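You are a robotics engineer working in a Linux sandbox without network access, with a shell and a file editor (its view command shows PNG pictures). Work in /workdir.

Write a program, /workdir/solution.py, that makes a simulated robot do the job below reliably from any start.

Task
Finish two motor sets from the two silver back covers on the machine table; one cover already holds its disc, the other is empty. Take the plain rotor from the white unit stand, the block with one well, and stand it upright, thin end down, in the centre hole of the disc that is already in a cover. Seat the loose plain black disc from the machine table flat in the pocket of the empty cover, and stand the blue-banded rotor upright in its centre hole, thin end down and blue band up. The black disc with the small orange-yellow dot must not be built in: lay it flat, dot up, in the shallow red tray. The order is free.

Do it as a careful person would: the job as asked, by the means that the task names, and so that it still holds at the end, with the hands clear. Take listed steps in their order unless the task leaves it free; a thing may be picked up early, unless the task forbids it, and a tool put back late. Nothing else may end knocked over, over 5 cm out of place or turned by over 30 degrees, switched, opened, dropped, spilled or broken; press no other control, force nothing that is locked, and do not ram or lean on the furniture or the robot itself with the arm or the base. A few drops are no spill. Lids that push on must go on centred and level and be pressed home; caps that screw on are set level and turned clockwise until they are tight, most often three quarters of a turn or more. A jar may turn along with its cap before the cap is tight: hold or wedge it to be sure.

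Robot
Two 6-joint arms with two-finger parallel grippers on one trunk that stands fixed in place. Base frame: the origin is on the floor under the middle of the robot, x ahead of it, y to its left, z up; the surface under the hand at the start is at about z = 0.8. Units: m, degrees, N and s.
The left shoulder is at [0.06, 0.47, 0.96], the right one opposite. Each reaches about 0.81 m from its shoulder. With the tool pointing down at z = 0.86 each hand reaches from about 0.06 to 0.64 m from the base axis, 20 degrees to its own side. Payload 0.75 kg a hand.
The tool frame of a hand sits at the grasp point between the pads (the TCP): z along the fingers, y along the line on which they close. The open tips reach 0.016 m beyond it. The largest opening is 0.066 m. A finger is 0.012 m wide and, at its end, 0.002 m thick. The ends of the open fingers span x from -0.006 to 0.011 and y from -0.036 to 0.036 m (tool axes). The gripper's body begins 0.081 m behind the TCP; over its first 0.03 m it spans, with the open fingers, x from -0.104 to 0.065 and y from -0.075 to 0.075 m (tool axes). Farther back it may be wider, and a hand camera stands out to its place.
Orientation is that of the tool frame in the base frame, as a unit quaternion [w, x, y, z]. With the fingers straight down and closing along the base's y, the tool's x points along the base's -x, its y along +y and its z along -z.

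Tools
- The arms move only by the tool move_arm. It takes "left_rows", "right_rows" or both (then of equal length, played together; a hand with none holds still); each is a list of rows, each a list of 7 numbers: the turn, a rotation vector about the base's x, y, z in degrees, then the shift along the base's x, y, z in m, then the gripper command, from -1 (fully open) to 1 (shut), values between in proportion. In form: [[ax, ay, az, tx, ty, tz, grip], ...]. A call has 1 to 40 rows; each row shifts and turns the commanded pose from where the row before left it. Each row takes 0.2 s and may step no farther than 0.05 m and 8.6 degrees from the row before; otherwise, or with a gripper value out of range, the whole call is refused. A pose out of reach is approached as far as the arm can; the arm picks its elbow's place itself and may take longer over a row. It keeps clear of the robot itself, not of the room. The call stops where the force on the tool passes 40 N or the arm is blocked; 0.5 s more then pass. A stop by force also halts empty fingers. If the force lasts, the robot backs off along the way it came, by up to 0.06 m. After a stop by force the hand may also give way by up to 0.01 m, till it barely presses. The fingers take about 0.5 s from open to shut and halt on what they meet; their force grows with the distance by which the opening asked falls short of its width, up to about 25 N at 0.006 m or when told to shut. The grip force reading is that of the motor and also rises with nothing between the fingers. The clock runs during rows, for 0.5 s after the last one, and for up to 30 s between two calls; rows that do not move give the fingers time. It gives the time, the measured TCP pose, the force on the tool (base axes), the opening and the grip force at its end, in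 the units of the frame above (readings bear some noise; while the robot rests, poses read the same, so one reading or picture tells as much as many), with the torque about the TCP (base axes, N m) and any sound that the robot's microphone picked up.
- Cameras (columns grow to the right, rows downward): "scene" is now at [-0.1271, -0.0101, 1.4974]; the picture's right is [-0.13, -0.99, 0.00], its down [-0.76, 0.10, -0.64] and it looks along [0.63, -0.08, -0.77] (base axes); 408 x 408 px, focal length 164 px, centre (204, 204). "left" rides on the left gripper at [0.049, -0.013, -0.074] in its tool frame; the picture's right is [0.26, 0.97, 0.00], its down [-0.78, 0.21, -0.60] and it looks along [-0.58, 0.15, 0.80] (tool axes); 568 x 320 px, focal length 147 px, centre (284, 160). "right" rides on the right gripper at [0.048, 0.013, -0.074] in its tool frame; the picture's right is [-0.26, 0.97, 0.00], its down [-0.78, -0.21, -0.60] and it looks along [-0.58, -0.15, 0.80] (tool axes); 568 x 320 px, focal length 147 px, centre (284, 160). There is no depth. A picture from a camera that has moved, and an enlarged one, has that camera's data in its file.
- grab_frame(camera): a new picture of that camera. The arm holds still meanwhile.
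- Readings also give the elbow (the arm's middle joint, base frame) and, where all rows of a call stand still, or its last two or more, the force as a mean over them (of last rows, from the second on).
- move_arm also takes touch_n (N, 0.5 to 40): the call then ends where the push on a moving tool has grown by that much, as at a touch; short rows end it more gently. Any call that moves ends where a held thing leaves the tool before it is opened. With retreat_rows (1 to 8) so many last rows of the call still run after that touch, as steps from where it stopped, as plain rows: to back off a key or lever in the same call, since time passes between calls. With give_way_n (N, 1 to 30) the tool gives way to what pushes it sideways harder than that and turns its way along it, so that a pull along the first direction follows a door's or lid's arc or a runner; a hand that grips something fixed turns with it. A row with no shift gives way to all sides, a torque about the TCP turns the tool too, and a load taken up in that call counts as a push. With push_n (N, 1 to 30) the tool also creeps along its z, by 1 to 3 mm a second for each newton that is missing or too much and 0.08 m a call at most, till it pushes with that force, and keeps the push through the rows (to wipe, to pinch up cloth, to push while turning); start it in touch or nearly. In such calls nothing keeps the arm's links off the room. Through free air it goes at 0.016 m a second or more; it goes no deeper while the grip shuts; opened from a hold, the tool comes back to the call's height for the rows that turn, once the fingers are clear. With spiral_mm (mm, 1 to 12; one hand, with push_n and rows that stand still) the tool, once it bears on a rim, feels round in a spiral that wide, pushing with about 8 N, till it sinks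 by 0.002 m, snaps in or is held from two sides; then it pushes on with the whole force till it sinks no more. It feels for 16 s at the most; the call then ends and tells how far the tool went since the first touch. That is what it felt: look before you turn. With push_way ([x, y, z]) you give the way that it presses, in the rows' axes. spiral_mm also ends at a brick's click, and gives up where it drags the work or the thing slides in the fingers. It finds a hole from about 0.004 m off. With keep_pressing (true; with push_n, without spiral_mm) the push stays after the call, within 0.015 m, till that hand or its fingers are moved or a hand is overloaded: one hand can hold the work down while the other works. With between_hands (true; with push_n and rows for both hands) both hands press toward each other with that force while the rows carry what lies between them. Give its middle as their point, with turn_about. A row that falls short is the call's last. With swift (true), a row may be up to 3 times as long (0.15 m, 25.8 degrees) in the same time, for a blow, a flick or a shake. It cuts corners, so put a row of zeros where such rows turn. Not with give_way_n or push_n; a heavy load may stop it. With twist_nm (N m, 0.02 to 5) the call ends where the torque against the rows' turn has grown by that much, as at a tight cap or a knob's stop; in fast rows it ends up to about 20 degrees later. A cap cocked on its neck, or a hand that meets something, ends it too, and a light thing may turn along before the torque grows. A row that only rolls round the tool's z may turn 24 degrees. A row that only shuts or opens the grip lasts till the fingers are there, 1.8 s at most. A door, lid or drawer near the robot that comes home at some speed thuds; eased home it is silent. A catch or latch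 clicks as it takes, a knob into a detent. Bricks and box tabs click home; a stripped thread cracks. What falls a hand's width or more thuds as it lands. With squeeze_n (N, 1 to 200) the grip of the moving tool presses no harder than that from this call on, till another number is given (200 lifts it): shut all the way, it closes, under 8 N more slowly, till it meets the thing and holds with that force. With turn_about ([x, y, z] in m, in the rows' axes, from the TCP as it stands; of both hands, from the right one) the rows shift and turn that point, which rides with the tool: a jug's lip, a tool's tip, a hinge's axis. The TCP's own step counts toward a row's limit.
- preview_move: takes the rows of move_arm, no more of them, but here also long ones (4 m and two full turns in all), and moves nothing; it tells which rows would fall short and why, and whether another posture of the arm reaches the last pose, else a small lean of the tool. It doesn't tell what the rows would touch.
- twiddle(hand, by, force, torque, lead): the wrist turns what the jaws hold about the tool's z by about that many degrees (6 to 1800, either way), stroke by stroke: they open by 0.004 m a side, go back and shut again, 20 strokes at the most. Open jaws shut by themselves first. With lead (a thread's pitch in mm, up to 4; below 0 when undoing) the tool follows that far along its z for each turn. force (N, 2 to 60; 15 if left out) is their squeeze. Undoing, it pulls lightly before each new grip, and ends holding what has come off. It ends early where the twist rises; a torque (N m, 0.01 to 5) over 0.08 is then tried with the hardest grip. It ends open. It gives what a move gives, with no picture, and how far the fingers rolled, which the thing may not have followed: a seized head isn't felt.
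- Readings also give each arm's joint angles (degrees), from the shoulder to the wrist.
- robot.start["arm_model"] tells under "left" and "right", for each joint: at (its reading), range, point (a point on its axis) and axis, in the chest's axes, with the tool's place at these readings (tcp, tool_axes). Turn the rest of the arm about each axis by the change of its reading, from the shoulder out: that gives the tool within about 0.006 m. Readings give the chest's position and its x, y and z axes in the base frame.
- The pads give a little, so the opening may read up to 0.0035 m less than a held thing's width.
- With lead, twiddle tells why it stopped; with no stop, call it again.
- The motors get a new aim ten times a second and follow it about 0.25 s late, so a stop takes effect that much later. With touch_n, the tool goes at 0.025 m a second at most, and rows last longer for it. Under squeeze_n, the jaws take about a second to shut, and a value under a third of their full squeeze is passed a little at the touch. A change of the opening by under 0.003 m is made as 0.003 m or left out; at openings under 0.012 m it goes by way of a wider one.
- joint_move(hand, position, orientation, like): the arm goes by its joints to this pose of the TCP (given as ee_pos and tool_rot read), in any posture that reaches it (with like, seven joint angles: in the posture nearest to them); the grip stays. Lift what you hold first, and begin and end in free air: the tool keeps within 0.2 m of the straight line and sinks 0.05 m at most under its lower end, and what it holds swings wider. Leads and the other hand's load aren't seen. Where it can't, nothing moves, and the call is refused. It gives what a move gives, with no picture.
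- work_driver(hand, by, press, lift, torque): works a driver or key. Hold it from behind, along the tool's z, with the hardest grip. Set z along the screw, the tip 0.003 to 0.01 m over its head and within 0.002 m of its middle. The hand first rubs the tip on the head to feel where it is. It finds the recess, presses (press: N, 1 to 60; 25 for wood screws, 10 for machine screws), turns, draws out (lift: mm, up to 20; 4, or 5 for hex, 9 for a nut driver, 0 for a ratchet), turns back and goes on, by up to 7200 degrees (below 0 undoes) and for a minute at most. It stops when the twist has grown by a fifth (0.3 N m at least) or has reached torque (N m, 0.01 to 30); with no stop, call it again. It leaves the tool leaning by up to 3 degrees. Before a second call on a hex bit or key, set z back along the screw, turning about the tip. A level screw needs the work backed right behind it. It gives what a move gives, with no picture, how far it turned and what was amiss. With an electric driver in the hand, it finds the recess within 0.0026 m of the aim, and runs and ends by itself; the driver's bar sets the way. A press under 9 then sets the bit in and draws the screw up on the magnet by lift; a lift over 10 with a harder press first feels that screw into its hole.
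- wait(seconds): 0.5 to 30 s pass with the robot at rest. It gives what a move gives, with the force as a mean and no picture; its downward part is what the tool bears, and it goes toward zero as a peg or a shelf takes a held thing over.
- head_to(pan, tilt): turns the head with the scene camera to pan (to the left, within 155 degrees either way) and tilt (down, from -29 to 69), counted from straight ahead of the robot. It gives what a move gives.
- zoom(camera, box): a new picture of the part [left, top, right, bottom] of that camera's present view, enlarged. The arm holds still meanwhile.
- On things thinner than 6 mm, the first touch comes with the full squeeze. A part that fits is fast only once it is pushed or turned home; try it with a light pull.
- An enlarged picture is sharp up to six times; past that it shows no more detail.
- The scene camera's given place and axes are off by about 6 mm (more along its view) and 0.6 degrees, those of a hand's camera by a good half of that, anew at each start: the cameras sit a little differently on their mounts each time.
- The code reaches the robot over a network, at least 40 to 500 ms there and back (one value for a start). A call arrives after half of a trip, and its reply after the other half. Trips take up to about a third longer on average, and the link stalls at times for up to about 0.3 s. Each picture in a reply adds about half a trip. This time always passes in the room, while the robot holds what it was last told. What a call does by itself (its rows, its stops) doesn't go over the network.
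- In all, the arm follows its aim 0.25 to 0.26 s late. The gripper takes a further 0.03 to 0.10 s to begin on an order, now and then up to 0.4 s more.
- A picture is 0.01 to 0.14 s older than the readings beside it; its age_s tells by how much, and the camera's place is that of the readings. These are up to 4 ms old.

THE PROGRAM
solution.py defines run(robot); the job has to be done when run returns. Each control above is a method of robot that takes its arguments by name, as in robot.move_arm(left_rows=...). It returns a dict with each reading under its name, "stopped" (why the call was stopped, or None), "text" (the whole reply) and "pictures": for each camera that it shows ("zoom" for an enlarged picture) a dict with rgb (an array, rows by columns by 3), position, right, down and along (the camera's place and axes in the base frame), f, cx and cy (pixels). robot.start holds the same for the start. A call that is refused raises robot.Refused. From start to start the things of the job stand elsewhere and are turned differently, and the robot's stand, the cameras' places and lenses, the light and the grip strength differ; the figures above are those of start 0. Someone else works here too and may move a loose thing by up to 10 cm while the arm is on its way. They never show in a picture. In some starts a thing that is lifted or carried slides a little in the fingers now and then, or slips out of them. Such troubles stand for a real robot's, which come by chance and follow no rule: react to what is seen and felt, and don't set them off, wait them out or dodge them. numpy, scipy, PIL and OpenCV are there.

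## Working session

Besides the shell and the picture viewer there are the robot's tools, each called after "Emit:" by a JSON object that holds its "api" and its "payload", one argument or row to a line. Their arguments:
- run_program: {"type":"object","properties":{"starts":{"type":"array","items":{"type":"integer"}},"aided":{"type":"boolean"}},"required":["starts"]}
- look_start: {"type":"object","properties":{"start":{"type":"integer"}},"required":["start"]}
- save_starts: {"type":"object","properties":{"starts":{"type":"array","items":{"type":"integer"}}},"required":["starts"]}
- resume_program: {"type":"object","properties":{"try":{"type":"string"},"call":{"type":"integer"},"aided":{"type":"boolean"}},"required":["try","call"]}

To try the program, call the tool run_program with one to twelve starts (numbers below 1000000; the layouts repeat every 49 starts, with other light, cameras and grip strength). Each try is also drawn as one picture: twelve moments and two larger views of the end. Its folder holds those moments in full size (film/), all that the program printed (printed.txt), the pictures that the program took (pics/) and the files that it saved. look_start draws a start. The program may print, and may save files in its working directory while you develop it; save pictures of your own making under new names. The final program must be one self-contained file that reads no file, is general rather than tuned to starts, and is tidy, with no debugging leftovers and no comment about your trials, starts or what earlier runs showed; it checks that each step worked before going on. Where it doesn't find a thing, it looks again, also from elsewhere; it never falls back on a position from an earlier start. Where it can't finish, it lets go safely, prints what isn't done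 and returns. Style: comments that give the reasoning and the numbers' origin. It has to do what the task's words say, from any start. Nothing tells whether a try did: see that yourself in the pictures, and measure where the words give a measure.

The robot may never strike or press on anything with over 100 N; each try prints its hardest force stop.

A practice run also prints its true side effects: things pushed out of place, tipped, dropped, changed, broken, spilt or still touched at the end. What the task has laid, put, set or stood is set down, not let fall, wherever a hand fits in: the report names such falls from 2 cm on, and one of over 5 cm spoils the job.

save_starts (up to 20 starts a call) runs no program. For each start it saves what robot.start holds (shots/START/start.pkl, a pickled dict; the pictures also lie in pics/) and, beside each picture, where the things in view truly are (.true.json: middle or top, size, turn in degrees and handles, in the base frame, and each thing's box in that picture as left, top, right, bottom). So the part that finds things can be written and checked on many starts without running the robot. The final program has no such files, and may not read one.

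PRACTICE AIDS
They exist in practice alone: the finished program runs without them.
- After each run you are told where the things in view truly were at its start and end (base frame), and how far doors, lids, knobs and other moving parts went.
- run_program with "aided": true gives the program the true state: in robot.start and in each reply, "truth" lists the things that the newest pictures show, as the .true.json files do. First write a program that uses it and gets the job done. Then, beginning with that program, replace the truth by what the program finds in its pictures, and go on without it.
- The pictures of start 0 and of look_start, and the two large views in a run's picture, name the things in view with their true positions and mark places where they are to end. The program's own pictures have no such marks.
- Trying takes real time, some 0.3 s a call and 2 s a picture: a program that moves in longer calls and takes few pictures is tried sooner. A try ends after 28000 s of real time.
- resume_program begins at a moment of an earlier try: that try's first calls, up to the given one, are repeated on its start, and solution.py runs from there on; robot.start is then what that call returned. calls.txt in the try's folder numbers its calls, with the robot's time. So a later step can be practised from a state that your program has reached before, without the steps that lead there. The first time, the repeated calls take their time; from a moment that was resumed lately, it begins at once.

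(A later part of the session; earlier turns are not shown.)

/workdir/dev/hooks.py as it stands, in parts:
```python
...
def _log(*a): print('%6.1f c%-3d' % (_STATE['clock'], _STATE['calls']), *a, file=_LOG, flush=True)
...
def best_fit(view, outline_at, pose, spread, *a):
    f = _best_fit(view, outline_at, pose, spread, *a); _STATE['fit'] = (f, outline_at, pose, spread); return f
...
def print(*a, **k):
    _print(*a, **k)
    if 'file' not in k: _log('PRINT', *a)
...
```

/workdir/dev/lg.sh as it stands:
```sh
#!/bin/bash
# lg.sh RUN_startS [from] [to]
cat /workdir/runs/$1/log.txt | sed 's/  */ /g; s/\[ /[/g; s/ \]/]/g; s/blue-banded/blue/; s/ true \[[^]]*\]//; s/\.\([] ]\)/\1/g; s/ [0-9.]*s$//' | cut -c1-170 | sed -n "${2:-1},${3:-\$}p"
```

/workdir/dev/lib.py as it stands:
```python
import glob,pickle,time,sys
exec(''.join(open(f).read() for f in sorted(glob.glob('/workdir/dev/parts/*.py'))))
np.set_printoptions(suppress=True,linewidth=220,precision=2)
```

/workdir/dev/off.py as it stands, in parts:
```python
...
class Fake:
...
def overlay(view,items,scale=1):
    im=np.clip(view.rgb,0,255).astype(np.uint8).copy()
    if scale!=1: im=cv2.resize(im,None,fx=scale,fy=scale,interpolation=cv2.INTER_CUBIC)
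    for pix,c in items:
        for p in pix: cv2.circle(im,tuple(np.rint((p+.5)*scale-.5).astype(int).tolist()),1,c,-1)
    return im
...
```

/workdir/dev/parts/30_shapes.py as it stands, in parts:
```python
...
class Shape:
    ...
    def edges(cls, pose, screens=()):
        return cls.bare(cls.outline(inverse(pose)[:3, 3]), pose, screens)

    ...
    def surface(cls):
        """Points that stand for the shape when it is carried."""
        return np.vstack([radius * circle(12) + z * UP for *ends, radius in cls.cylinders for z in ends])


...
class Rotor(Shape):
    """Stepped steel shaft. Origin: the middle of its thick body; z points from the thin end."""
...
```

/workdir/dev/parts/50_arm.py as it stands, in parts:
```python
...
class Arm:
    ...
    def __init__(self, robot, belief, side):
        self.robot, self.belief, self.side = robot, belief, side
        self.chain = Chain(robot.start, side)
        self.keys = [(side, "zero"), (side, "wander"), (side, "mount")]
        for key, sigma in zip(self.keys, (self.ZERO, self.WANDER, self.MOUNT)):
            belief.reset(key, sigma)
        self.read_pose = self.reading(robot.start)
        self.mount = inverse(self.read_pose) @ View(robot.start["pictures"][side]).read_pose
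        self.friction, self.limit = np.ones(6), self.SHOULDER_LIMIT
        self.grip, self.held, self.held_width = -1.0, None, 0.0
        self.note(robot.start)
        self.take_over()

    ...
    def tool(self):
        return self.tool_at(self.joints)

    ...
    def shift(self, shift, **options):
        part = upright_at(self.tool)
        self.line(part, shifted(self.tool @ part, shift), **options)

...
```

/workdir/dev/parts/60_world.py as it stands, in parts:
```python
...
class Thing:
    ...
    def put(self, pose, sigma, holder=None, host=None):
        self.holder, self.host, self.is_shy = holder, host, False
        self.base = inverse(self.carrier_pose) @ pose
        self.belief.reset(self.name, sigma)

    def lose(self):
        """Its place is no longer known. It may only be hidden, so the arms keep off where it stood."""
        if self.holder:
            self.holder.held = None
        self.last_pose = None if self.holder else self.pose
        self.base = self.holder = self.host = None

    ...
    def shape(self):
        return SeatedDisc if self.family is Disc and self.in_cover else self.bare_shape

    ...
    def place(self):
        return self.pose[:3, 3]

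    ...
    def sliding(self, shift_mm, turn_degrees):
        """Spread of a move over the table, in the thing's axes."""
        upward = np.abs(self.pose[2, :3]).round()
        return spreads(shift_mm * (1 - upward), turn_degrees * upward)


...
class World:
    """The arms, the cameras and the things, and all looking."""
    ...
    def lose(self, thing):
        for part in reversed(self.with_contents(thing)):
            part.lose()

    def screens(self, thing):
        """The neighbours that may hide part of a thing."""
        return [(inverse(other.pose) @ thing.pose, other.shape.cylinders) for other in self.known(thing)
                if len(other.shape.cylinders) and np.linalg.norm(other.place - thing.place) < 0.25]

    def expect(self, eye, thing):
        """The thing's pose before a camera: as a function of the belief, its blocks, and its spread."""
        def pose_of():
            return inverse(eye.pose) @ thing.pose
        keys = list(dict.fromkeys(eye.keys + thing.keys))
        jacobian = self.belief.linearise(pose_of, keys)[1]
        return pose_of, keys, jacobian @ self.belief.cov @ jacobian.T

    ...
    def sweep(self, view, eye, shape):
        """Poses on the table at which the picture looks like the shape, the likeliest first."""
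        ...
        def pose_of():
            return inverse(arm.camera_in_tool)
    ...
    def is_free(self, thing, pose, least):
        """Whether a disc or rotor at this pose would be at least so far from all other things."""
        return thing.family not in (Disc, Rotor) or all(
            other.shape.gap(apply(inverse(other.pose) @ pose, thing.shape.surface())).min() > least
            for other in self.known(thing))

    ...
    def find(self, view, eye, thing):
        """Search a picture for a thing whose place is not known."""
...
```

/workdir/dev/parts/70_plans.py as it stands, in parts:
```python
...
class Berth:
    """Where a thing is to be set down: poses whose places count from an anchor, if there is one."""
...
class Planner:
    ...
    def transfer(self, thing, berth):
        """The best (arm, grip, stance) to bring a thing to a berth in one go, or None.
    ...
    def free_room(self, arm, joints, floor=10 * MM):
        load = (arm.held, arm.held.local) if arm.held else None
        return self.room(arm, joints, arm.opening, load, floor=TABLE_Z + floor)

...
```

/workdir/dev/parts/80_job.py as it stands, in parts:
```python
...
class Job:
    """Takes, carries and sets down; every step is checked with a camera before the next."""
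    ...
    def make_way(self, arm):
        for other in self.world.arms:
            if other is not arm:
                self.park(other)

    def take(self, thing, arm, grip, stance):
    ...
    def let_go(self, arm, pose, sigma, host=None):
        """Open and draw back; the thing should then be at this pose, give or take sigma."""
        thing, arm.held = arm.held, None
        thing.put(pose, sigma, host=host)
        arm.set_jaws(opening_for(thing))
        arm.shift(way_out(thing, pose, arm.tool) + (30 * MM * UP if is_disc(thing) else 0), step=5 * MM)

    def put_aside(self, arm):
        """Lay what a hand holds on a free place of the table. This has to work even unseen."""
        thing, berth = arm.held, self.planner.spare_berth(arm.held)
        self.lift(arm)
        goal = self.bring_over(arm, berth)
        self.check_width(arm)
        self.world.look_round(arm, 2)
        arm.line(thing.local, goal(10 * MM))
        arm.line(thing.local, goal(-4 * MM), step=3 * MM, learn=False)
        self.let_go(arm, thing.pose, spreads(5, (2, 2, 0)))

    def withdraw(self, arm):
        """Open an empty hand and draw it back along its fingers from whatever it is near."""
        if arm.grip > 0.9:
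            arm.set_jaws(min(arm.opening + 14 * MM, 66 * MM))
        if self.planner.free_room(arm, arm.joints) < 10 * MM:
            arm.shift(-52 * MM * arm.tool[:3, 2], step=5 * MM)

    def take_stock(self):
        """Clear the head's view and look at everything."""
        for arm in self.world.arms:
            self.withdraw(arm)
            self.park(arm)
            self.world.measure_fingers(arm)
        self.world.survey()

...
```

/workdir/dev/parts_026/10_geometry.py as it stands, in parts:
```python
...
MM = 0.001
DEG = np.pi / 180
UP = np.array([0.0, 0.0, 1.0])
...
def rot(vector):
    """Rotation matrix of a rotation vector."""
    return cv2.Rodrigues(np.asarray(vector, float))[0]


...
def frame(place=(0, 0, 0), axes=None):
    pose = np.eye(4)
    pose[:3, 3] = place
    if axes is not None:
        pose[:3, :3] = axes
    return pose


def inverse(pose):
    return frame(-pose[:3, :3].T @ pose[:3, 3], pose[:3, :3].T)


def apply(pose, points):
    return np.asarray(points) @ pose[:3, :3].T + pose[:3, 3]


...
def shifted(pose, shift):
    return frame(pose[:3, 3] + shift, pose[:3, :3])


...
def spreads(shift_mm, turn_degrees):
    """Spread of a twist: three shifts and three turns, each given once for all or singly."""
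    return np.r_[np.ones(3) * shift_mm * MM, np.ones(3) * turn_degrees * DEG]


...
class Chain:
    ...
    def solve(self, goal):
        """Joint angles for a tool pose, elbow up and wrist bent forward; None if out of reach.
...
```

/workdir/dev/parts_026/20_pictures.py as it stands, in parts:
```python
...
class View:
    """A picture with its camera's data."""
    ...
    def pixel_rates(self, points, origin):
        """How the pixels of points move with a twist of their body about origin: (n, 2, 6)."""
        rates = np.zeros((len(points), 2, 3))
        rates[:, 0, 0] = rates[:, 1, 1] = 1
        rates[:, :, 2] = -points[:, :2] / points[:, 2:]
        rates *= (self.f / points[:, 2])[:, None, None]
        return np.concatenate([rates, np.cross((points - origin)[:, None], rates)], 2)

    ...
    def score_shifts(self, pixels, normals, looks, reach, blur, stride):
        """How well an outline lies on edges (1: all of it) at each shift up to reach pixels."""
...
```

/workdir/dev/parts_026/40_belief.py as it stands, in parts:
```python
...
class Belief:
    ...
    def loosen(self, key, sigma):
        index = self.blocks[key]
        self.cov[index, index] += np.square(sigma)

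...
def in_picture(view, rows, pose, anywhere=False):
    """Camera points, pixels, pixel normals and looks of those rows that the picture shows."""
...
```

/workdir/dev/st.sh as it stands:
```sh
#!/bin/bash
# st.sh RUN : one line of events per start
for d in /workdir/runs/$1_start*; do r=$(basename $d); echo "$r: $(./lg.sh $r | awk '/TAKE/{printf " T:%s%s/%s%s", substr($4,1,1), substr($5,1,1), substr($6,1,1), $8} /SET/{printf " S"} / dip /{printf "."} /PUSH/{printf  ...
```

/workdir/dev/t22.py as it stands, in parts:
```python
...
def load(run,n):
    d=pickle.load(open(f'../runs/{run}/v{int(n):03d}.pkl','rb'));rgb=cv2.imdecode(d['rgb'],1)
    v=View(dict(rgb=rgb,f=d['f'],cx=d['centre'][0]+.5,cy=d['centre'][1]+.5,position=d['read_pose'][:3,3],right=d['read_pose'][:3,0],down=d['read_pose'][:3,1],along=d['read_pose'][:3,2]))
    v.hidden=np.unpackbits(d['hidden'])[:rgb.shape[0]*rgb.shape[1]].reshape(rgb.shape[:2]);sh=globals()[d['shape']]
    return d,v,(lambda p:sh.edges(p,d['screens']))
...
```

```bash
cd /workdir/dev; ./st.sh 028; ./lg.sh 028_start20 | sed -n '/TAKE plain rotor/,$p' | grep -v "scene \(stand\|tray\|filled\|empty\)" | cut -c1-170 | uniq | head -150
```

```text
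028_start20:  | T:pr/l50 S INHAND ! S ! ! miss:plain | SEARCH T:pr/l45 ! miss:plain | T:pd/r5 S ! S ! S ! S ! S ! ASIDE miss:plain | T:pd/l15 ASIDE T:pd/r5 S ! S ! S ! S ! S. ! ! ! ! ! ! ! ! ! ! ! ! ! ! ! ! ! ! ! ! ! ! ! ! ! ! ! ! ! ! ! ! ! ! ! ! ! ! ! ! ! ! ! ! ! ! ! ! ! ! ! ! ! ! ! !
028_start22:  | T:pr/l50 S INHAND ! S.. | T:pd/r5 S.. T:dd/r35 S... T:br/r65 S INHAND ! S... |
028_start5:  | T:pr/l50 S INHAND ! S.. | T:pd/r5 S... T:dd/r35 S. T:br/r60 S INHAND ! S ! S... |
 11.7 c13 TAKE plain rotor left lean 50
 33.5 c14 jaws 54 -> 53.9
 38.6 c15 travel left to [461.2 138.8 971.5] miss [-1.4 0.8 -1.8 0.1 0.5 0.2] q [26.8 15.5 101.1 58.3 42.4 -86.1] zero [0 0 0 0 0 0]
 38.6 c15 fingers left True [-1.8 0.4 -4.7 -0 0.1 -0.1]
 38.6 c16 v001 left plain rotor ok f192 sup 0.66 n 86 sur 1.3 err [4.3 -1.3 -0] tilt 0.1/0
 38.6 c17 v002 left stand ok f329 sup 0.95 n 58 sur 1.6 err [0.3 2.6 -0] tilt 0.1/0
 38.6 c18 v003 left empty cover FAIL f883 sup 0.36 n 21 sur 1.7 err [62.2 -312.9 -0] tilt 0.0/0
 38.6 c19 v004 left plain disc ok f421 sup 0.97 n 101 sur 1.9 err [-1 0.3 0.5] tilt 0.1/0
 42.3 c20 line miss [-0.2 2 -1.2 -0 0.1] F [4 0 -1] over -4.1
 42.3 c21 v005 left plain rotor ok f206 sup 0.71 n 89 sur 0.7 err [-1.4 1.3 -0] tilt 0.2/0
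 44.1 c22 edge miss [-0.1 0.2 0.2 -0.5 0] F [-3 0 -2]
 47.5 c23 line miss [-0.2 -0.5 -0.8 -0 0.1] F [-8 4 -3] over -3.4
 47.5 c24 v006 left plain rotor ok f147 sup 0.59 n 66 sur 0.9 err [-2.2 2.4 -0] tilt 0.2/0
 49.3 c25 jaws 0 -> 39.4
 49.3 c26 v007 left plain rotor HELD ok f177 sup 0.74 n 60 sur 2.4 err [-1.7 1.5 -1.6] tilt 3.7/0
 49.3 c26 taken; grip error [-1.5 -0.3 2.7 1.3 -3.3 -0]
 49.3 c26 SET plain rotor
 54.4 c27 line miss [-0.2 -1.9 4.8 -0.2 -0.9] F [4 -2 -8] over 0.4
 56.2 c28 DROPPED 0.018
 56.2 c30 v008 scene plain rotor HELD ok f1220 sup 0.72 n 96 sur 3.2 err [-3.2 3.2 -0] tilt 4.1/4
 56.2 c30 v009 left plain rotor HELD ok f147 sup 0.66 n 62 sur 3.1 err [-2.9 1.8 0.5] tilt 3.9/4
 56.2 c30 INHAND plain rotor local [48.5 -0.8 53.6] err [-2.9 1.8 0.5] tilt 3.9/4
 56.2 c30 PRINT the plain rotor has slid in the fingers, which read 18 mm
 73.5 c31 line miss [1.6 0.2 1.6 -0.2 -0.3] F [-10 6 -13] over 0.5
 73.5 c31 SET plain rotor
 73.5 c32 v010 left plain rotor HELD ok f227 sup 0.74 n 73 sur 1.9 err [-2.6 1.3 1.1] tilt 2.6/3
 76.0 c33 relieved q [29.8 28.3 73.6 52.4 78.1 -79.3] over -0.2 limit 10.7
 78.8 c34 PRINT the left arm stopped: stopped in row 9 (left hand): the held thing left the tool; the commanded pose is now the measured one
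 78.8 c34 PRINT the plain rotor is not in the fingers, which read 0 mm
 78.8 c35 fingers right True [-1 2.8 -3.6 0 -0 -0.1]
 80.5 c36 jaws 14 -> 13.9
 86.3 c37 travel left to [330 440 1040] miss [0.7 1.8 -8.6 -0 1.1 0.5] q [5.1 -15.9 111.6 2.5 83.9 6] zero [0.8 0.5 0.3 -2.3 0.7 0.3]
 86.3 c37 fingers left True [-1.8 0.5 -4.8 0.1 0.1 -0.2]
 86.3 c46 v015 scene plain disc ok f1236 sup 1.00 n 104 sur 0.6 err [-1.4 0.6 0.5] tilt 0.1/0
 86.3 c46 v016 scene dotted disc FAIL f1236 sup 0.12 n 13 sur 3.0 err [6.1 -23.4 -0.2] tilt 0.0/0
 86.3 c46 v017 scene blue rotor ok f1236 sup 0.65 n 138 sur 0.8 err [-0.7 2.1 0] tilt 90.0/90
 86.3 c46 find dotted disc Disc err [-3.3 0.5 -0.2] tilt 0.0/0
 86.3 c46 find plain rotor MISSING
 86.3 c46 STOCK done [0, 0, 0, 0]
 86.3 c46 SEARCH
 108.8 c47 travel right to [420 -120 1060] miss [-0.3 -1.3 -2.9 -0.3 -0 0] q [53.4 15.1 75.7 -25.1 72.2 57.4] zero [0 0 0 0 0 0]
 108.8 c48 v018 right empty cover ok f201 sup 0.90 n 76 sur 1.6 err [-3.7 -0.4 -0] tilt 0.0/0
 108.8 c49 v019 right blue rotor ok f485 sup 0.66 n 71 sur 4.0 err [-0.9 1.1 0.1] tilt 90.0/90
 108.8 c50 v020 right stand ok f680 sup 1.00 n 37 sur 1.8 err [-2.3 -0.8 0] tilt 0.1/0
 108.8 c53 find plain rotor Rotor err [73.3 -172 66.8] tilt 29.8/91
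 124.8 c54 travel right to [330 -440 1040] miss [0.5 1.9 1.9 0.2 0.3 -0] q [3.6 -16.6 110.5 6.7 86.6 6.3] zero [2.9 0.6 -0.1 -6.5 -0.6 0.2]
 124.8 c54 TAKE plain rotor left lean 45
 127.1 c55 jaws 54 -> 53.9
 135.3 c56 travel left to [358.9 -59.1 911.1] miss [0.4 0.6 -3.3 0.4 -0.3 -0.2] q [73.3 38.2 90.3 -99.8 48 113.2] zero [1.1 0.7 0 -2.3 0.5 0.4]
 135.3 c56 fingers left True [-1.9 0.5 -4.8 0.1 0.1 -0.2]
 135.3 c57 v021 left plain rotor FAIL f248 sup 0.23 n 38 sur 2.5 err [73.3 -172 66.8] tilt 29.8/91
 135.3 c58 v022 left plain rotor FAIL f230 sup 0.25 n 40 sur 3.6 err [73.3 -172 66.8] tilt 29.8/91
 135.3 c58 PRINT the left camera does not show the plain rotor where it should be
 135.3 c58 fingers right True [-0.9 2.9 -3.5 0 -0.1 -0.1]
 144.6 c59 travel left to [330 440 1040] miss [-0.5 -1.3 0.1 0.1 -0.1 0.1] q [5.6 -17.1 111.1 2.2 84.7 6.4] zero [1.1 0.7 0 -2.3 0.5 0.4]
 144.6 c59 fingers left True [-1.9 0.5 -4.8 0.1 0.1 -0.2]
 144.6 c68 v027 scene plain disc ok f1236 sup 1.00 n 104 sur 0.5 err [-2.1 -2.4 0.6] tilt 0.1/0
 144.6 c68 v028 scene dotted disc ok f1236 sup 0.77 n 80 sur 0.4 err [-3.7 -2.4 -0.2] tilt 0.1/0
 144.6 c68 v029 scene blue rotor ok f1236 sup 0.66 n 139 sur 0.8 err [-1.5 -1 0.1] tilt 90.0/90
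 144.6 c68 find plain rotor MISSING
 144.6 c68 STOCK done [0, 0, 0, 0]
 144.6 c68 TAKE plain disc right lean 5
 161.8 c69 jaws 66 -> 66.1
 168.2 c70 travel right to [313.1 -76.2 883.6] miss [-1.8 -2 -0.1 -0.2 0.3 -0.1] q [54.8 23.7 90.8 5.4 61.1 13.2] zero [2.9 0.6 -0.1 -6.5 -0.6 0.2]
 168.2 c70 fingers right True [-0.9 2.9 -3.5 0 -0.1 -0.1]
 168.2 c71 v030 right plain disc ok f281 sup 0.98 n 102 sur 0.9 err [-1 -1 0.6] tilt 0.0/0
 168.2 c72 v031 right empty cover ok f881 sup 0.78 n 32 sur 1.3 err [-0.4 -0.5 -0.2] tilt 0.1/0
 168.2 c73 v032 right blue rotor ok f334 sup 0.60 n 118 sur 1.5 err [-0.1 0 0.1] tilt 90.0/90
 171.3 c74 line miss [0.8 1 0.6 0.3 -0.1] F [1 0 -3] over -3.8
 171.3 c75 v033 right plain disc ok f211 sup 1.00 n 104 sur 1.0 err [-1.4 -1.1 0.6] tilt 0.0/0
 173.5 c76 line miss [-0.7 1.1 0.4 0.1 0.1] F [-1 1 -1] over -3.7
 173.5 c77 v034 right plain disc ok f195 sup 0.99 n 98 sur 0.9 err [-1.6 -0.7 0.6] tilt 0.1/0
 175.3 c78 edge miss [-0.1 -0.1 -0.1 0 0] F [4 7 -1]
 176.7 c79 jaws 0 -> 58.9
 176.7 c80 v035 right plain disc HELD ok f441 sup 0.99 n 92 sur 0.3 err [-1.8 -0.8 0.1] tilt 0.9/0
 176.7 c80 taken; grip error [-0.1 -0.1 -0.7 0 -0.9 0]
 176.7 c80 SET plain disc
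 180.0 c81 line miss [-0.9 -1.8 -0.2 -0.1 0.1] F [-7 -11 -6] over -3.2
 180.0 c82 v036 right plain disc HELD ok f455 sup 1.00 n 93 sur 0.2 err [-1.6 -0.6 -0.1] tilt 1.0/0
 180.0 c82 PRINT the right hand cannot set the plain disc down there
 180.0 c82 SET plain disc
 180.0 c83 v037 right plain disc HELD ok f455 sup 1.00 n 93 sur 0.1 err [-1.6 -1.6 -0.1] tilt 0.9/0
 180.0 c83 PRINT the right hand cannot set the plain disc down there
 180.0 c83 SET plain disc
 180.0 c84 v038 right plain disc HELD ok f455 sup 1.00 n 93 sur 0.1 err [-1.6 -1.6 -0.1] tilt 1.0/0
 180.0 c84 PRINT the right hand cannot set the plain disc down there
 180.0 c84 SET plain disc
 180.0 c85 v039 right plain disc HELD ok f455 sup 1.00 n 93 sur 0.1 err [-1.6 -1.6 -0.1] tilt 1.0/0
 180.0 c85 PRINT the right hand cannot set the plain disc down there
 180.0 c85 SET plain disc
 180.0 c86 v040 right plain disc HELD ok f455 sup 0.99 n 92 sur 0.1 err [-1.6 -1.6 -0.1] tilt 1.0/0
 180.0 c86 PRINT the right hand cannot set the plain disc down there
 180.0 c86 ASIDE plain disc
 180.0 c86 relieved q [54.7 26.9 91.6 6 57.6 13.1] over -3.2 limit 10.7
 188.8 c87 travel right to [340.1 0 852.8] miss [1 2.1 0.3 0.4 0.1 0] q [56.1 41.1 66.1 7.4 67.4 -1.8] zero [2.9 0.5 0.3 -6.8 -1.3 0.5]
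 188.8 c88 v041 right stand ok f414 sup 0.90 n 46 sur 2.0 err [-0.6 1.4 0] tilt 0.2/0
 188.8 c89 v042 right empty cover ok f463 sup 0.76 n 98 sur 1.7 err [-0 0.2 -0.2] tilt 0.1/0
 191.1 c90 line miss [2.1 0.4 0.5 0.1 -0.2] F [-2 -4 -4] over -1.7
 193.3 c91 line miss [0 1.8 4.6 0.5 -0.1] F [-2 -4 -3] over -1.7
 194.7 c92 jaws 66 -> 66.1
 197.9 c93 line miss [0.3 0.7 0.6 0 -0] F [8 12 1] over -2.6
 206.5 c94 travel right to [330 -440 1040] miss [1.1 1.6 -0 -0 0 0.1] q [3.8 -16.6 110.6 6.7 86.6 6.2] zero [2.8 0.5 0.2 -6.7 -1.3 0.3]
 206.5 c94 fingers right True [-0.8 3 -3.5 0.1 -0.1 -0.1]
 206.5 c94 fingers left True [-1.8 0.5 -4.9 0.2 0.1 -0.2]
 206.5 c103 v047 scene plain disc ok f1236 sup 1.00 n 104 sur 0.5 err [-3.4 -0.8 4.7] tilt 0.5/0
 206.5 c103 v048 scene dotted disc ok f1236 sup 0.76 n 79 sur 0.3 err [-1.9 -0.9 -0.2] tilt 0.1/0
 206.5 c103 v049 scene blue rotor ok f1236 sup 0.65 n 138 sur 0.7 err [1.1 0.8 0] tilt 90.0/90
 206.5 c103 find plain rotor MISSING
 206.5 c103 STOCK done [0, 0, 0, 0]
 206.5 c103 TAKE plain disc left lean 15
 226.2 c104 jaws 66 -> 66.1
 232.8 c105 travel left to [337.7 3.7 888.4] miss [-0.1 2.2 0.3 0.2 0.2 0.1] q [58.3 31.2 77.7 2.4 55.6 -0.9] zero [0.8 0.7 -0.1 -2.3 0.6 0.3]
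 232.8 c105 fingers left True [-1.9 0.6 -4.9 0.2 0.1 -0.2]
 232.8 c106 v050 left plain disc ok f468 sup 0.97 n 101 sur 1.9 err [-3.2 -1.1 2.7] tilt 0.7/0
 232.8 c107 v051 left stand ok f290 sup 0.98 n 46 sur 2.1 err [-1.1 1.6 -0] tilt 0.2/0
 232.8 c108 v052 left empty cover ok f881 sup 0.77 n 111 sur 1.7 err [-0.7 1.2 -0.2] tilt 0.1/0
 236.0 c109 line miss [-0.9 0.8 -1.6 -0 0.2] F [-2 5 -3] over -3.0
 236.0 c110 v053 left plain disc ok f468 sup 0.94 n 98 sur 1.2 err [-3 -0.1 2.3] tilt 1.2/0
 238.1 c111 line miss [-0 -0.9 -0.7 0 0.2] F [-1 2 -2] over -2.9
 238.1 c112 v054 left plain disc ok f440 sup 0.97 n 100 sur 1.2 err [-3.2 -0.4 2.3] tilt 1.1/0
 239.9 c113 edge miss [-0.1 -0.7 0.6 -0.2 0] F [0 1 -3]
 241.3 c114 jaws 0 -> 58.9
 241.3 c115 v055 left plain disc HELD ok f451 sup 0.95 n 88 sur 0.7 err [-2.5 0.1 1.3] tilt 1.0/0
 241.3 c115 taken; grip error [0.2 0.2 0.6 -0.2 -0.3 0]
 241.3 c115 ASIDE plain disc
 244.6 c116 line miss [0.8 -1.1 3 -0.5 -0.2] F [4 -5 0] over -2.2
 244.6 c116 relieved q [58.5 34 79.4 3.3 49.9 -0.4] over -2.2 limit 10.7
 246.2 c117 travel left to [339.3 1.5 854.7] miss [0.7 0.2 -0.9 0.2 0.3 -0] q [58.1 34.5 79.7 4.1 49 -3.2] zero [0.7 0.5 -0.1 -2.9 1.1 1]
 246.2 c118 v056 left stand ok f248 sup 0.78 n 18 sur 1.2 err [-1.2 2.2 -0.1] tilt 0.2/0
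 246.2 c118 v057 left plain disc HELD FAIL f248 sup 0.46 n 42 sur 4.4 err [-3.1 0.1 3.4] tilt 0.5/1
 246.2 c119 v058 left empty cover ok f881 sup 0.78 n 89 sur 1.8 err [-1 1.4 -0.1] tilt 0.1/0
 248.5 c120 line miss [-0.9 1.2 -2.1 0.4 -0.1] F [-1 2 -6] over -2.2
 250.7 c121 line miss [1.4 -2.8 7.2 -1 -0.6] F [6 -8 0] over -2.1
 252.1 c122 jaws 66 -> 66.1
 255.3 c123 line miss [1.6 -1 2 -0.4 -0.2] F [2 -2 -1] over -3.1
 263.2 c124 travel left to [330 440 1040] miss [0.4 -0.8 0.1 0 0.2 -0.4] q [5.8 -16.7 111 2.9 84.3 4.9] zero [0.7 0.6 -0.1 -2.9 1.1 1.1]
 263.2 c124 TAKE plain disc right lean 5
 264.6 c125 jaws 66 -> 66.1
 272.8 c126 travel right to [341.4 -2.4 886.7] miss [-1.5 -0.1 -0.3 -0 0.3 0.2] q [56.4 39.1 63.1 6 74.1 -1.5] zero [2.9 0.6 0.1 -6.7 -1.2 0.4]
 272.8 c126 fingers right True [-0.8 3 -3.5 0.1 -0.1 -0.1]
 272.8 c127 v059 right plain disc ok f424 sup 0.96 n 100 sur 0.6 err [-2.4 0.8 1.8] tilt 0.8/0
 272.8 c128 v060 right dotted disc FAIL f521 sup 0.35 n 13 sur 1.6 err [-2.9 0.3 -0.2] tilt 0.1/0
 272.8 c129 v061 right stand ok f422 sup 0.97 n 56 sur 1.3 err [-1.2 2 -0.1] tilt 0.2/0
 272.8 c130 v062 right empty cover ok f519 sup 0.79 n 110 sur 1.5 err [-1.3 1.2 -0.1] tilt 0.1/0
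 276.2 c131 line miss [-1.5 -1.1 1 -0 0] F [-5 -7 -4] over -2.5
 276.2 c132 v063 right plain disc ok f482 sup 0.94 n 98 sur 0.7 err [-1.7 0.7 2.7] tilt 0.7/0
 277.9 c133 edge miss [-1.3 -0.5 -1.5 0 -0.1] F [-3 -2 -2]
 279.7 c134 line miss [-0.7 -0.5 -3.7 -0.3 0.2] F [4 6 -2] over -2.4
 279.7 c135 v064 right plain disc ok f435 sup 0.92 n 91 sur 0.8 err [-1.8 0.8 2.6] tilt 0.7/0
 281.4 c136 edge miss [0.5 1.1 0.7 0.1 -0] F [1 1 -2]
```

```bash
cd /workdir/dev; ./lg.sh 028_start20 | sed -n '/c136 edge/,$p' | grep -v "scene \(stand\|tray\|filled\|empty\)" | cut -c1-170 | uniq | head -60; ls ../runs/028_start20/*.pkl | head -20; cat off.py | head -40
```

```text
 281.4 c136 edge miss [0.5 1.1 0.7 0.1 -0] F [1 1 -2]
 282.8 c137 jaws 0 -> 58.6
 282.8 c138 v065 right plain disc HELD ok f437 sup 0.90 n 84 sur 0.3 err [-2.2 -0.2 1.5] tilt 0.8/0
 282.8 c138 taken; grip error [1.4 -0.1 1 -0 -0.1 0]
 282.8 c138 SET plain disc
 286.1 c139 line miss [0.6 1 -0.1 0.1 0] F [-7 -10 -6] over -1.7
 286.1 c140 v066 right plain disc HELD ok f451 sup 0.88 n 83 sur 0.2 err [-2.6 -0.1 1.4] tilt 0.8/0
 286.1 c140 relieved q [55.9 42.1 63.8 7 70.5 -2] over -1.7 limit 10.7
 301.2 c142 travel right to [474.9 -85.2 875.9] miss [-0.7 -0.3 4.3 -0.6 0.4 0] q [40.5 56.9 31 5.2 98.3 162.8] zero [2.9 0.5 0.2 -6.6 -1.3 0.4]
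 301.2 c143 v067 right plain disc HELD ok f451 sup 0.85 n 80 sur 0.4 err [-2.2 -0.4 0] tilt 0.6/2
 301.2 c144 v068 right empty cover ok f443 sup 0.79 n 30 sur 1.2 err [-2.6 -0.1 -0.1] tilt 0.1/0
 301.2 c145 v069 right blue rotor ok f883 sup 0.59 n 54 sur 2.3 err [-1.4 1 -0] tilt 90.0/90
 303.4 c146 PRINT the right arm stopped: stopped in row 5 (right hand): the force on the tool passed its limit at 40 N (the readings are from after the stop); the command
 303.4 c146 SET plain disc
 303.4 c147 v070 right plain disc HELD ok f452 sup 0.85 n 80 sur 0.6 err [-2.5 -0.6 -0.2] tilt 0.7/2
 303.4 c147 relieved q [40.4 56.5 33.8 5.6 96 163.3] over -0.9 limit 10.7
 305.0 c148 PRINT the right arm stopped: stopped in row 4 (right hand): the force on the tool passed its limit at 40 N (the readings are from after the stop); the command
 305.0 c148 SET plain disc
 305.0 c149 v071 right plain disc HELD ok f454 sup 0.85 n 79 sur 0.1 err [-2.6 -0.5 0] tilt 0.1/1
 305.0 c149 relieved q [40.3 55.6 34.8 5.4 95.4 162.5] over -0.9 limit 10.7
 306.7 c150 PRINT the right arm stopped: stopped in row 4 (right hand): the force on the tool passed its limit at 40 N (the readings are from after the stop); the command
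 306.7 c150 SET plain disc
 306.7 c151 v072 right plain disc HELD ok f454 sup 0.85 n 80 sur 0.1 err [-3.1 -0.1 0.7] tilt 0.6/2
 306.7 c151 relieved q [40.3 55.9 34.7 5.8 95.5 162.8] over -0.9 limit 10.7
 308.2 c152 PRINT the right arm stopped: stopped in row 3 (right hand): the force on the tool passed its limit at 40 N (the readings are from after the stop); the command
 308.2 c152 SET plain disc
 308.2 c153 v073 right plain disc HELD ok f454 sup 0.85 n 80 sur 0.1 err [-2.7 0.4 0.7] tilt 0.2/1
 308.2 c153 relieved q [40.4 55.6 35.4 5.6 94.8 162.8] over -0.9 limit 10.7
 310.1 c154 travel right to [473.5 -86.8 876.4] miss [-0.1 -1.7 -3.2 -0.4 0.4 -0.1] q [40.2 55.5 35.2 5.4 95.5 162.7] zero [3 0.3 0.5 -6.7 -1.4 0.5]
 310.1 c155 v074 right plain disc HELD ok f454 sup 0.85 n 80 sur 0.1 err [-2.1 -0.5 -0.3] tilt 0.5/2
 310.1 c156 v075 right empty cover ok f458 sup 0.85 n 33 sur 0.9 err [-2.9 -0.7 -0.1] tilt 0.1/0
 310.1 c157 v076 right blue rotor ok f883 sup 0.68 n 61 sur 2.7 err [-1.6 0.9 -0] tilt 90.0/90
 312.9 c158 line miss [-2.6 -1.7 -5.5 -0.4 0.6] F [6 6 -3] over -0.9
 312.9 c159 v077 right plain disc HELD ok f454 sup 0.79 n 74 sur 0.2 err [-3.6 -0.7 1.3] tilt 0.8/2
 312.9 c160 v078 right empty cover ok f338 sup 0.89 n 33 sur 1.3 err [-3.7 -0.9 -0.1] tilt 0.1/0
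 312.9 c160 v079 right plain disc HELD ok f338 sup 0.78 n 60 sur 0.6 err [-3.4 -0.6 0.8] tilt 0.8/2
 314.9 c161 edge miss [0.4 0.4 3.1 0.3 0.1] F [-20 -16 -6]
 316.3 c162 edge miss [0.5 0.8 2 0.4 0.1] F [-19 -17 -6]
 317.7 c163 edge miss [-0.6 -0.5 0.1 0.1 0.4] F [-18 -15 -7]
 319.1 c164 dip miss [-0.6 0.1 1.5 -0.2 0.8] F [-20 -17 -5]
 320.5 c165 jaws 66 -> 66.1
 323.7 c166 line miss [0 -0.9 -12.1 -0.5 0.6] F [30 25 1] over -1.7
 323.7 c167 v080 right empty cover ok f353 sup 0.74 n 52 sur 1.0 err [-2.7 -1.2 -0.1] tilt 0.1/0
 323.7 c167 v081 right plain disc ok f353 sup 1.00 n 40 sur 0.8 err [-2.2 -0.4 2.4] tilt 0.6/0
 323.7 c168 v082 right plain disc ok f881 sup 1.00 n 40 sur 0.8 err [-2.4 -0.6 1.6] tilt 0.3/0
 323.7 c169 v083 right empty cover ok f400 sup 0.76 n 54 sur 0.8 err [-2.8 -1.2 -0.1] tilt 0.1/0
 323.7 c169 v084 right plain disc ok f400 sup 1.00 n 40 sur 1.7 err [-2.8 -0.9 0.5] tilt 0.1/0
 323.7 c169 seat True [-1 0.8 22.1]
 323.7 c169 PRINT the right arm does not reach
 323.7 c169 PRINT Not done: the plain rotor is not seen in place in the built-in disc.
 323.7 c169 PRINT Not done: the dotted disc is not seen in place in the tray.
 323.7 c169 PRINT Not done: the blue rotor is not seen in place in the plain disc.
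 323.7 c169 END real 502 cpu 107
../runs/028_start20/moves.pkl
../runs/028_start20/start.pkl
../runs/028_start20/v001.pkl
../runs/028_start20/v002.pkl
../runs/028_start20/v003.pkl
../runs/028_start20/v004.pkl
../runs/028_start20/v005.pkl
../runs/028_start20/v006.pkl
../runs/028_start20/v007.pkl
../runs/028_start20/v008.pkl
../runs/028_start20/v009.pkl
../runs/028_start20/v010.pkl
../runs/028_start20/v011.pkl
../runs/028_start20/v016.pkl
../runs/028_start20/v018.pkl
../runs/028_start20/v019.pkl
../runs/028_start20/v020.pkl
../runs/028_start20/v021.pkl
../runs/028_start20/v022.pkl
../runs/028_start20/v023.pkl
from lib import *
class Fake:
    def __init__(s,start): s.start=start
def pano(D):
    n=D['n'];t=D['tiles'];w=D['pic'];parts=[]
    for z in t:
        u=int(round(204-z['cx']/6));v=int(round(204-z['cy']/6))
        parts.append(z['rgb']*w['rgb'][v:v+68,u:u+68].mean()/z['rgb'].mean())
    return View({**t[0],'rgb':np.vstack([np.hstack(parts[k:k+n[0]]) for k in range(0,len(parts),n[0])]).astype(np.float32)})
def overlay(view,items,scale=1):
    im=np.clip(view.rgb,0,255).astype(np.uint8).copy()
    if scale!=1: im=cv2.resize(im,None,fx=scale,fy=scale,interpolation=cv2.INTER_CUBIC)
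    for pix,c in items:
        for p in pix: cv2.circle(im,tuple(np.rint((p+.5)*scale-.5).astype(int).tolist()),1,c,-1)
    return im
if __name__=='__main__':
  for run in sys.argv[1:]:
    D=pickle.load(open(f'../runs/{run}/data.pkl','rb'));v=pano(D);W=World(Fake(D['start']));eye=W.eyes[None];items=[]
    for th in (W.stand,W.tray,W.filled_cover,W.empty_cover,W.plain_disc,W.blue_rotor,W.plain_rotor):
        t=time.time();c=W.sweep(v,eye,th.shape);print(th.name,'%.1f s'%(time.time()-t))
        for p in c[:4]:
            th.put(p,np.zeros(6));th.put(p,th.sliding(5,6));pose_of,_,sp=W.expect(eye,th)
            f=best_fit(v,W.outline_of(th),pose_of(),sp)
            if f:
                P=eye.pose@f.pose;print('   ',p[:3,3]*1e3,P[:3,3]*1e3,'sup %.2f sur %.1f'%(f.support,f.surprise),'%.1f'%(time.time()-t))
                if f.support>.5: items.append((in_picture(v,W.outline_of(th)(f.pose),f.pose)[1],(255,0,255)))
        th.base=None
    cv2.imwrite('/tmp/a.png',overlay(v,items)[:,:,::-1])
```

```bash
cd /workdir/dev; python3 - <<'EOF'
import pickle, cv2, numpy as np
for n in (11,12,13,14,15,16):
    d = pickle.load(open('../runs/028_start20/v%03d.pkl' % n,'rb')) if __import__('os').path.exists('../runs/028_start20/v%03d.pkl' % n) else None
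    if d and d['eye']=='scene':
        im = cv2.imdecode(d['rgb'],1)[:,:,::-1]; print(n, im.shape); cv2.imwrite('/tmp/m.png', im); break
EOF
```

```text
11 (816, 1632, 3)
```

View /tmp/m.png

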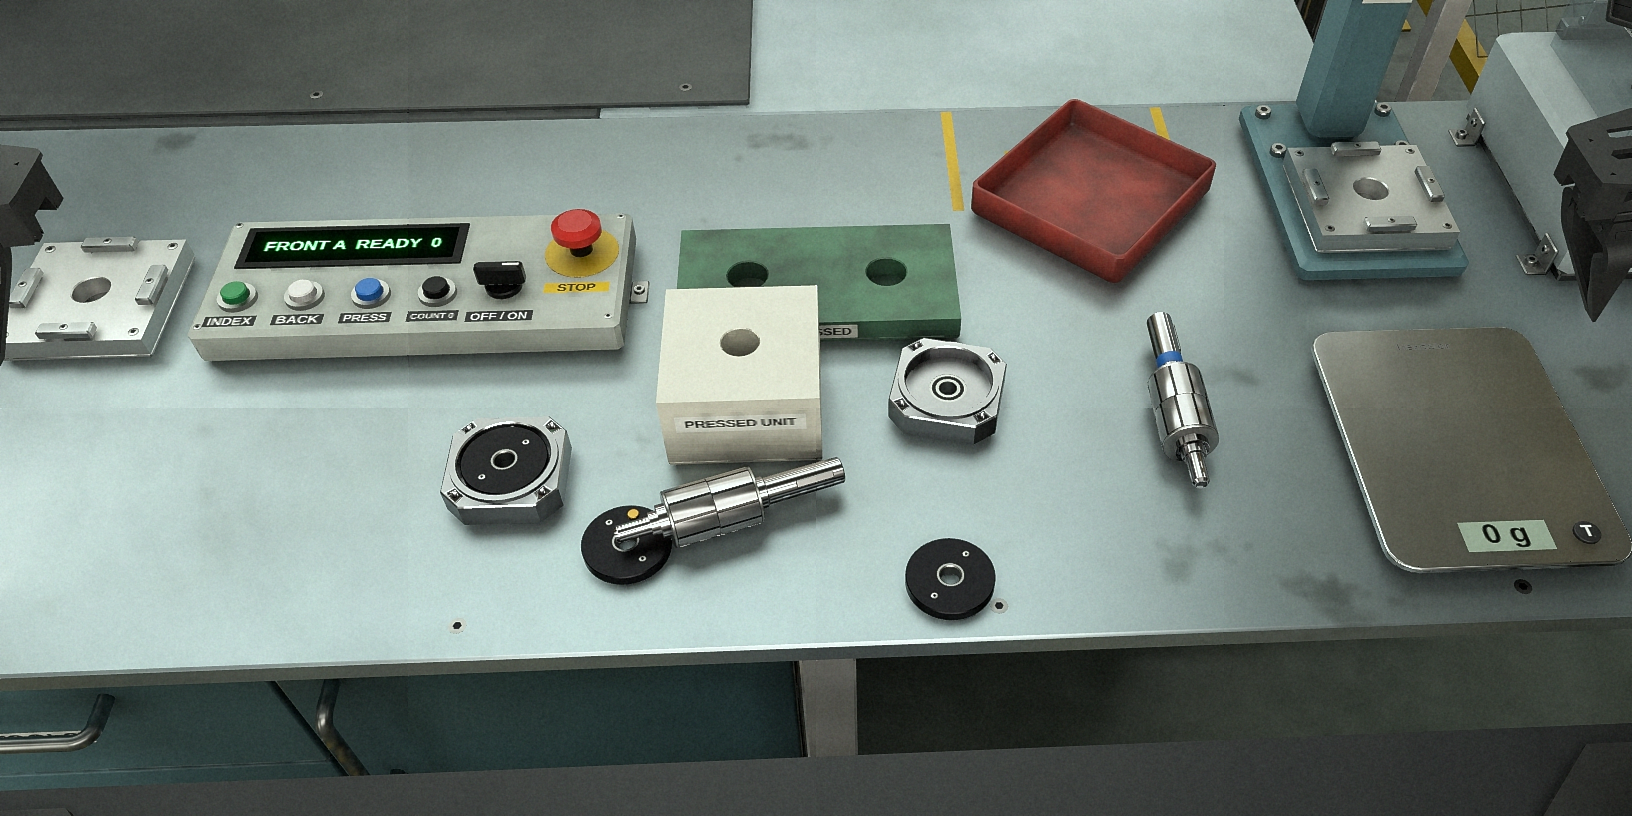

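```bash
cd /workdir/dev; cat > t25.py <<'EOF'
from lib import *
from off import Fake, overlay
def load(run, n):
    start = pickle.load(open(f'../runs/{run}/start.pkl', 'rb')); d = pickle.load(open(f'../runs/{run}/v{n:03d}.pkl', 'rb'))
    W = World(Fake(start)); P = d['read_pose']
    v = View(dict(rgb=cv2.imdecode(d['rgb'], 1).astype(np.float32), f=d['f'], cx=d['centre'][0] + .5, cy=d['centre'][1] + .5, right=P[:3, 0], down=P[:3, 1], along=P[:3, 2], position=P[:3, 3]))
    return W, v, d
if __name__ == '__main__':
    W, v, d = load(sys.argv[1], int(sys.argv[2])); eye = W.eyes[None]
    for th in W.things:
        t = time.time(); W.find(v, eye, th); print(th.name, th.place * 1e3 if th.is_known else None, '%.1fs' % (time.time() - t))
    th = W.plain_rotor
    if th.is_known: th.lose()
    items = []
    for p in W.sweep(v, eye, Rotor):
        th.put(p, spreads(.3, .2)); W.belief.loosen(th.name, th.sliding(8, 6)); pose_of, _, sp = W.expect(eye, th); sc = W.screens(th)
        f = best_fit(v, lambda pose: th.shape.edges(pose, sc), pose_of(), sp, th.shape.misfit)
        print(p[:3, 3] * 1e3, p[:3, 2], W.is_free(th, p, -8 * MM), f and (round(f.support, 2), round(f.surprise, 1)))
        items.append((in_picture(v, Rotor.edges(inverse(eye.pose) @ p), inverse(eye.pose) @ p)[1], (255, 0, 255)))
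    cv2.imwrite('/tmp/m.png', overlay(v, items)[:, :, ::-1])
EOF
python3 t25.py 028_start20 11
```

```text
stand [483.21  60.21 799.99] 2.4s
tray [ 705.66 -234.97  800.03] 2.0s
filled cover [418.98 225.96 799.99] 1.5s
empty cover [479.69 -89.22 800.  ] 1.9s
built-in disc [417.94 225.95 821.99] 0.0s
plain disc [318.54 -77.86 809.04] 0.9s
dotted disc [355.88 138.85 809.  ] 0.8s
plain rotor None 13.8s
blue-banded rotor [ 445.16 -256.37  820.  ] 7.7s
[ 443.46 -260.    820.  ] [ 1. -0.  0.] True (np.float64(0.64), np.float64(0.4))
[ 672.34 -384.02  820.  ] [-1.  0. -0.] True (np.float64(0.31), np.float64(1.9))
[ 459.63 -246.88  820.  ] [-0.99  0.13 -0.  ] False (np.float64(0.42), np.float64(2.0))
[593.67 326.73 820.  ] [-0.38 -0.92  0.  ] True (np.float64(0.27), np.float64(1.9))
[ 702.1 -397.4  820. ] [-0.99 -0.13 -0.  ] True (np.float64(0.33), np.float64(1.6))
[578.89 398.97 820.  ] [ 0.26  0.97 -0.  ] True (np.float64(0.23), np.float64(0.6))
[522.31 417.14 820.  ] [-0.26 -0.97  0.  ] True (np.float64(0.34), np.float64(4.6))
[ 756.9  -404.44  820.  ] [ 1. -0.  0.] True (np.float64(0.3), np.float64(0.2))
```

```bash
cd /workdir/dev; cat > t26.py <<'EOF'
from t25 import *
W, v, d = load('028_start20', 11); eye = W.eyes[None]; camera = eye.pose; shape = Rotor
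for step, blur, stride, sub in ((7.5, 2.5, 3, 2), (5, 2.5, 3, 2), (7.5, 4, 4, 2), (5, 1.5, 2, 2)):
    found = []; t = time.time()
    for cell, yaw in itertools.product(W.CELLS, np.arange(0, 360, step) * DEG):
        pose = inverse(camera) @ frame(cell, rot(yaw * UP)) @ shape.resting
        rows = shape.edges(pose)[::sub]
        _, pixels, normals, looks = in_picture(v, rows, pose, anywhere=True)
        per_metre = v.f / pose[2, 3]
        scores, shifts = v.score_shifts(pixels, normals, looks, 0.07 * per_metre, blur, stride)
        best = np.unravel_index(scores.argmax(), scores.shape)
        rates = v.pixel_rates(pose[None, :3, 3], pose[:3, 3])[0, :, :3] @ camera[:2, :3].T
        pose = shifted(camera @ pose, np.r_[np.linalg.solve(rates, shifts[best]), 0])
        found.append((scores[best], pose[:2, 3] * 1e3, yaw / DEG))
    found.sort(key=lambda e: -e[0]); print(step, blur, '%.1fs' % (time.time() - t))
    for i, e in enumerate(found[:400]):
        if i < 6 or np.linalg.norm(e[1] - [377, 80]) < 25 and i < 150: print('  ', i, '%.2f' % e[0], e[1], '%.1f' % e[2])
EOF
python3 t26.py
```

```text
7.5 2.5 3.8s
   0 0.47 [ 449.89 -251.47] 0.0
   1 0.47 [ 445.37 -245.09] 180.0
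   2 0.44 [ 702.16 -380.88] 180.0
   3 0.44 [ 447.88 -247.71] 0.0
   4 0.39 [ 445.37 -245.09] 172.5
   5 0.39 [660.83 396.36] 262.5
   81 0.31 [359.31  75.24] 135.0
   107 0.30 [383.22  88.92] 112.5
   110 0.30 [357.16  83.29] 120.0
5 2.5 5.2s
   0 0.47 [ 449.89 -251.47] 0.0
   1 0.47 [ 445.37 -245.09] 180.0
   2 0.44 [ 445.37 -245.09] 355.0
   3 0.44 [ 702.16 -380.88] 180.0
   4 0.44 [ 447.88 -247.71] 0.0
   5 0.42 [ 445.26 -247.17] 175.0
   117 0.31 [359.31  75.24] 135.0
   120 0.31 [377.84  84.51] 115.0
7.5 4 3.2s
   0 0.44 [ 446.71 -252.39] 0.0
   1 0.43 [ 446.06 -248.74] 0.0
   2 0.43 [ 464.04 -240.44] 172.5
   3 0.43 [ 680.99 -379.51] 180.0
   4 0.42 [ 446.21 -245.96] 180.0
   5 0.41 [ 725.95 -386.41] 187.5
   88 0.32 [370.91  83.42] 120.0
   131 0.30 [379.45  63.62] 120.0
5 1.5 6.9s
   0 0.44 [ 444.46 -245.6 ] 180.0
   1 0.42 [ 446.21 -245.96] 175.0
   2 0.42 [ 451.   -250.16] 0.0
   3 0.41 [ 447.88 -247.71] 0.0
   4 0.40 [ 703.56 -381.2 ] 180.0
   5 0.38 [ 446.28 -244.58] 355.0
   65 0.30 [383.26  89.6 ] 115.0
   71 0.30 [374.5   86.36] 285.0
   75 0.30 [376.22  86.46] 290.0
   104 0.29 [357.12  82.61] 120.0
   107 0.29 [376.22  86.46] 110.0
```

```bash
cd /workdir/dev; python3 - <<'EOF'
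from ed import sub
sub('parts/80_job.py',
("""        self.let_go(arm, thing.pose, spreads(5, (2, 2, 0)))
""", """        self.let_go(arm, goal(0), spreads(0.5, 0.3))
        self.world.belief.loosen(thing.name, thing.sliding(5, 5))
"""),
("""        \"\"\"Open an empty hand and draw it back along its fingers from whatever it is near.\"\"\"
""", """        \"\"\"Open an empty hand and draw it off whatever it is near: along its fingers, or else up.\"\"\"
"""),
("""        if self.planner.free_room(arm, arm.joints) < 10 * MM:
            arm.shift(-52 * MM * arm.tool[:3, 2], step=5 * MM)
""", """        for way in -arm.tool[:3, 2], UP:
            if self.planner.free_room(arm, arm.joints) < 10 * MM:
                with contextlib.suppress(Trouble):
                    arm.shift(52 * MM * way, step=5 * MM)
"""))
sub('parts/60_world.py',
("""        self.last_pose = None if self.holder else self.pose
""", """        self.last_pose = None if self.holder or self.is_shy else self.pose
"""))
EOF
cat > x_scatter.py <<'EOF'
def _scatter(self):
    world = self.world; self.take_stock(); rng = np.random.default_rng(int(world.arms[0].robot.start['left_ee_pos'][0] * 1e5))
    for k in range(8):
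        thing = (world.plain_rotor, world.blue_rotor)[k % 2]
        try:
            if any(a.held for a in world.arms): self.put_aside(next(a for a in world.arms if a.held))
            if not thing.is_known: continue
            for tries in range(60):
                pose = frame((world.stand.place[0] + rng.uniform(-.15, .02), world.stand.place[1] + rng.uniform(-.38, .35), 0), rot(rng.uniform(0, 2 * np.pi) * UP)) @ Rotor.resting
                pts = apply(pose, Rotor.surface()) - world.stand.place
                if not world.is_free(thing, pose, 8 * MM) or pts[:, 0].max() > .05 or pts[:, 1].min() < -.43 or (pts + world.stand.place)[:, 0].min() < .28: continue
                berth = Berth(None, [pose]); plan = self.planner.transfer(thing, berth)
                if plan: break
            if not plan: _log('NOPLAN'); continue
            self.planner.spare_berth = lambda t: berth
            self.make_way(plan[0]); self.take(thing, *plan); self.put_aside(plan[0]); self.take_stock()
        except self.errors as e:
            print(e)
            if not any(a.held for a in world.arms): self.take_stock()
    del self.planner.spare_berth
    _orig_run(self)
_orig_run = Job.run
Job.run = _scatter
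EOF
./build.sh x_scatter.py
```

```text
(no output)
```

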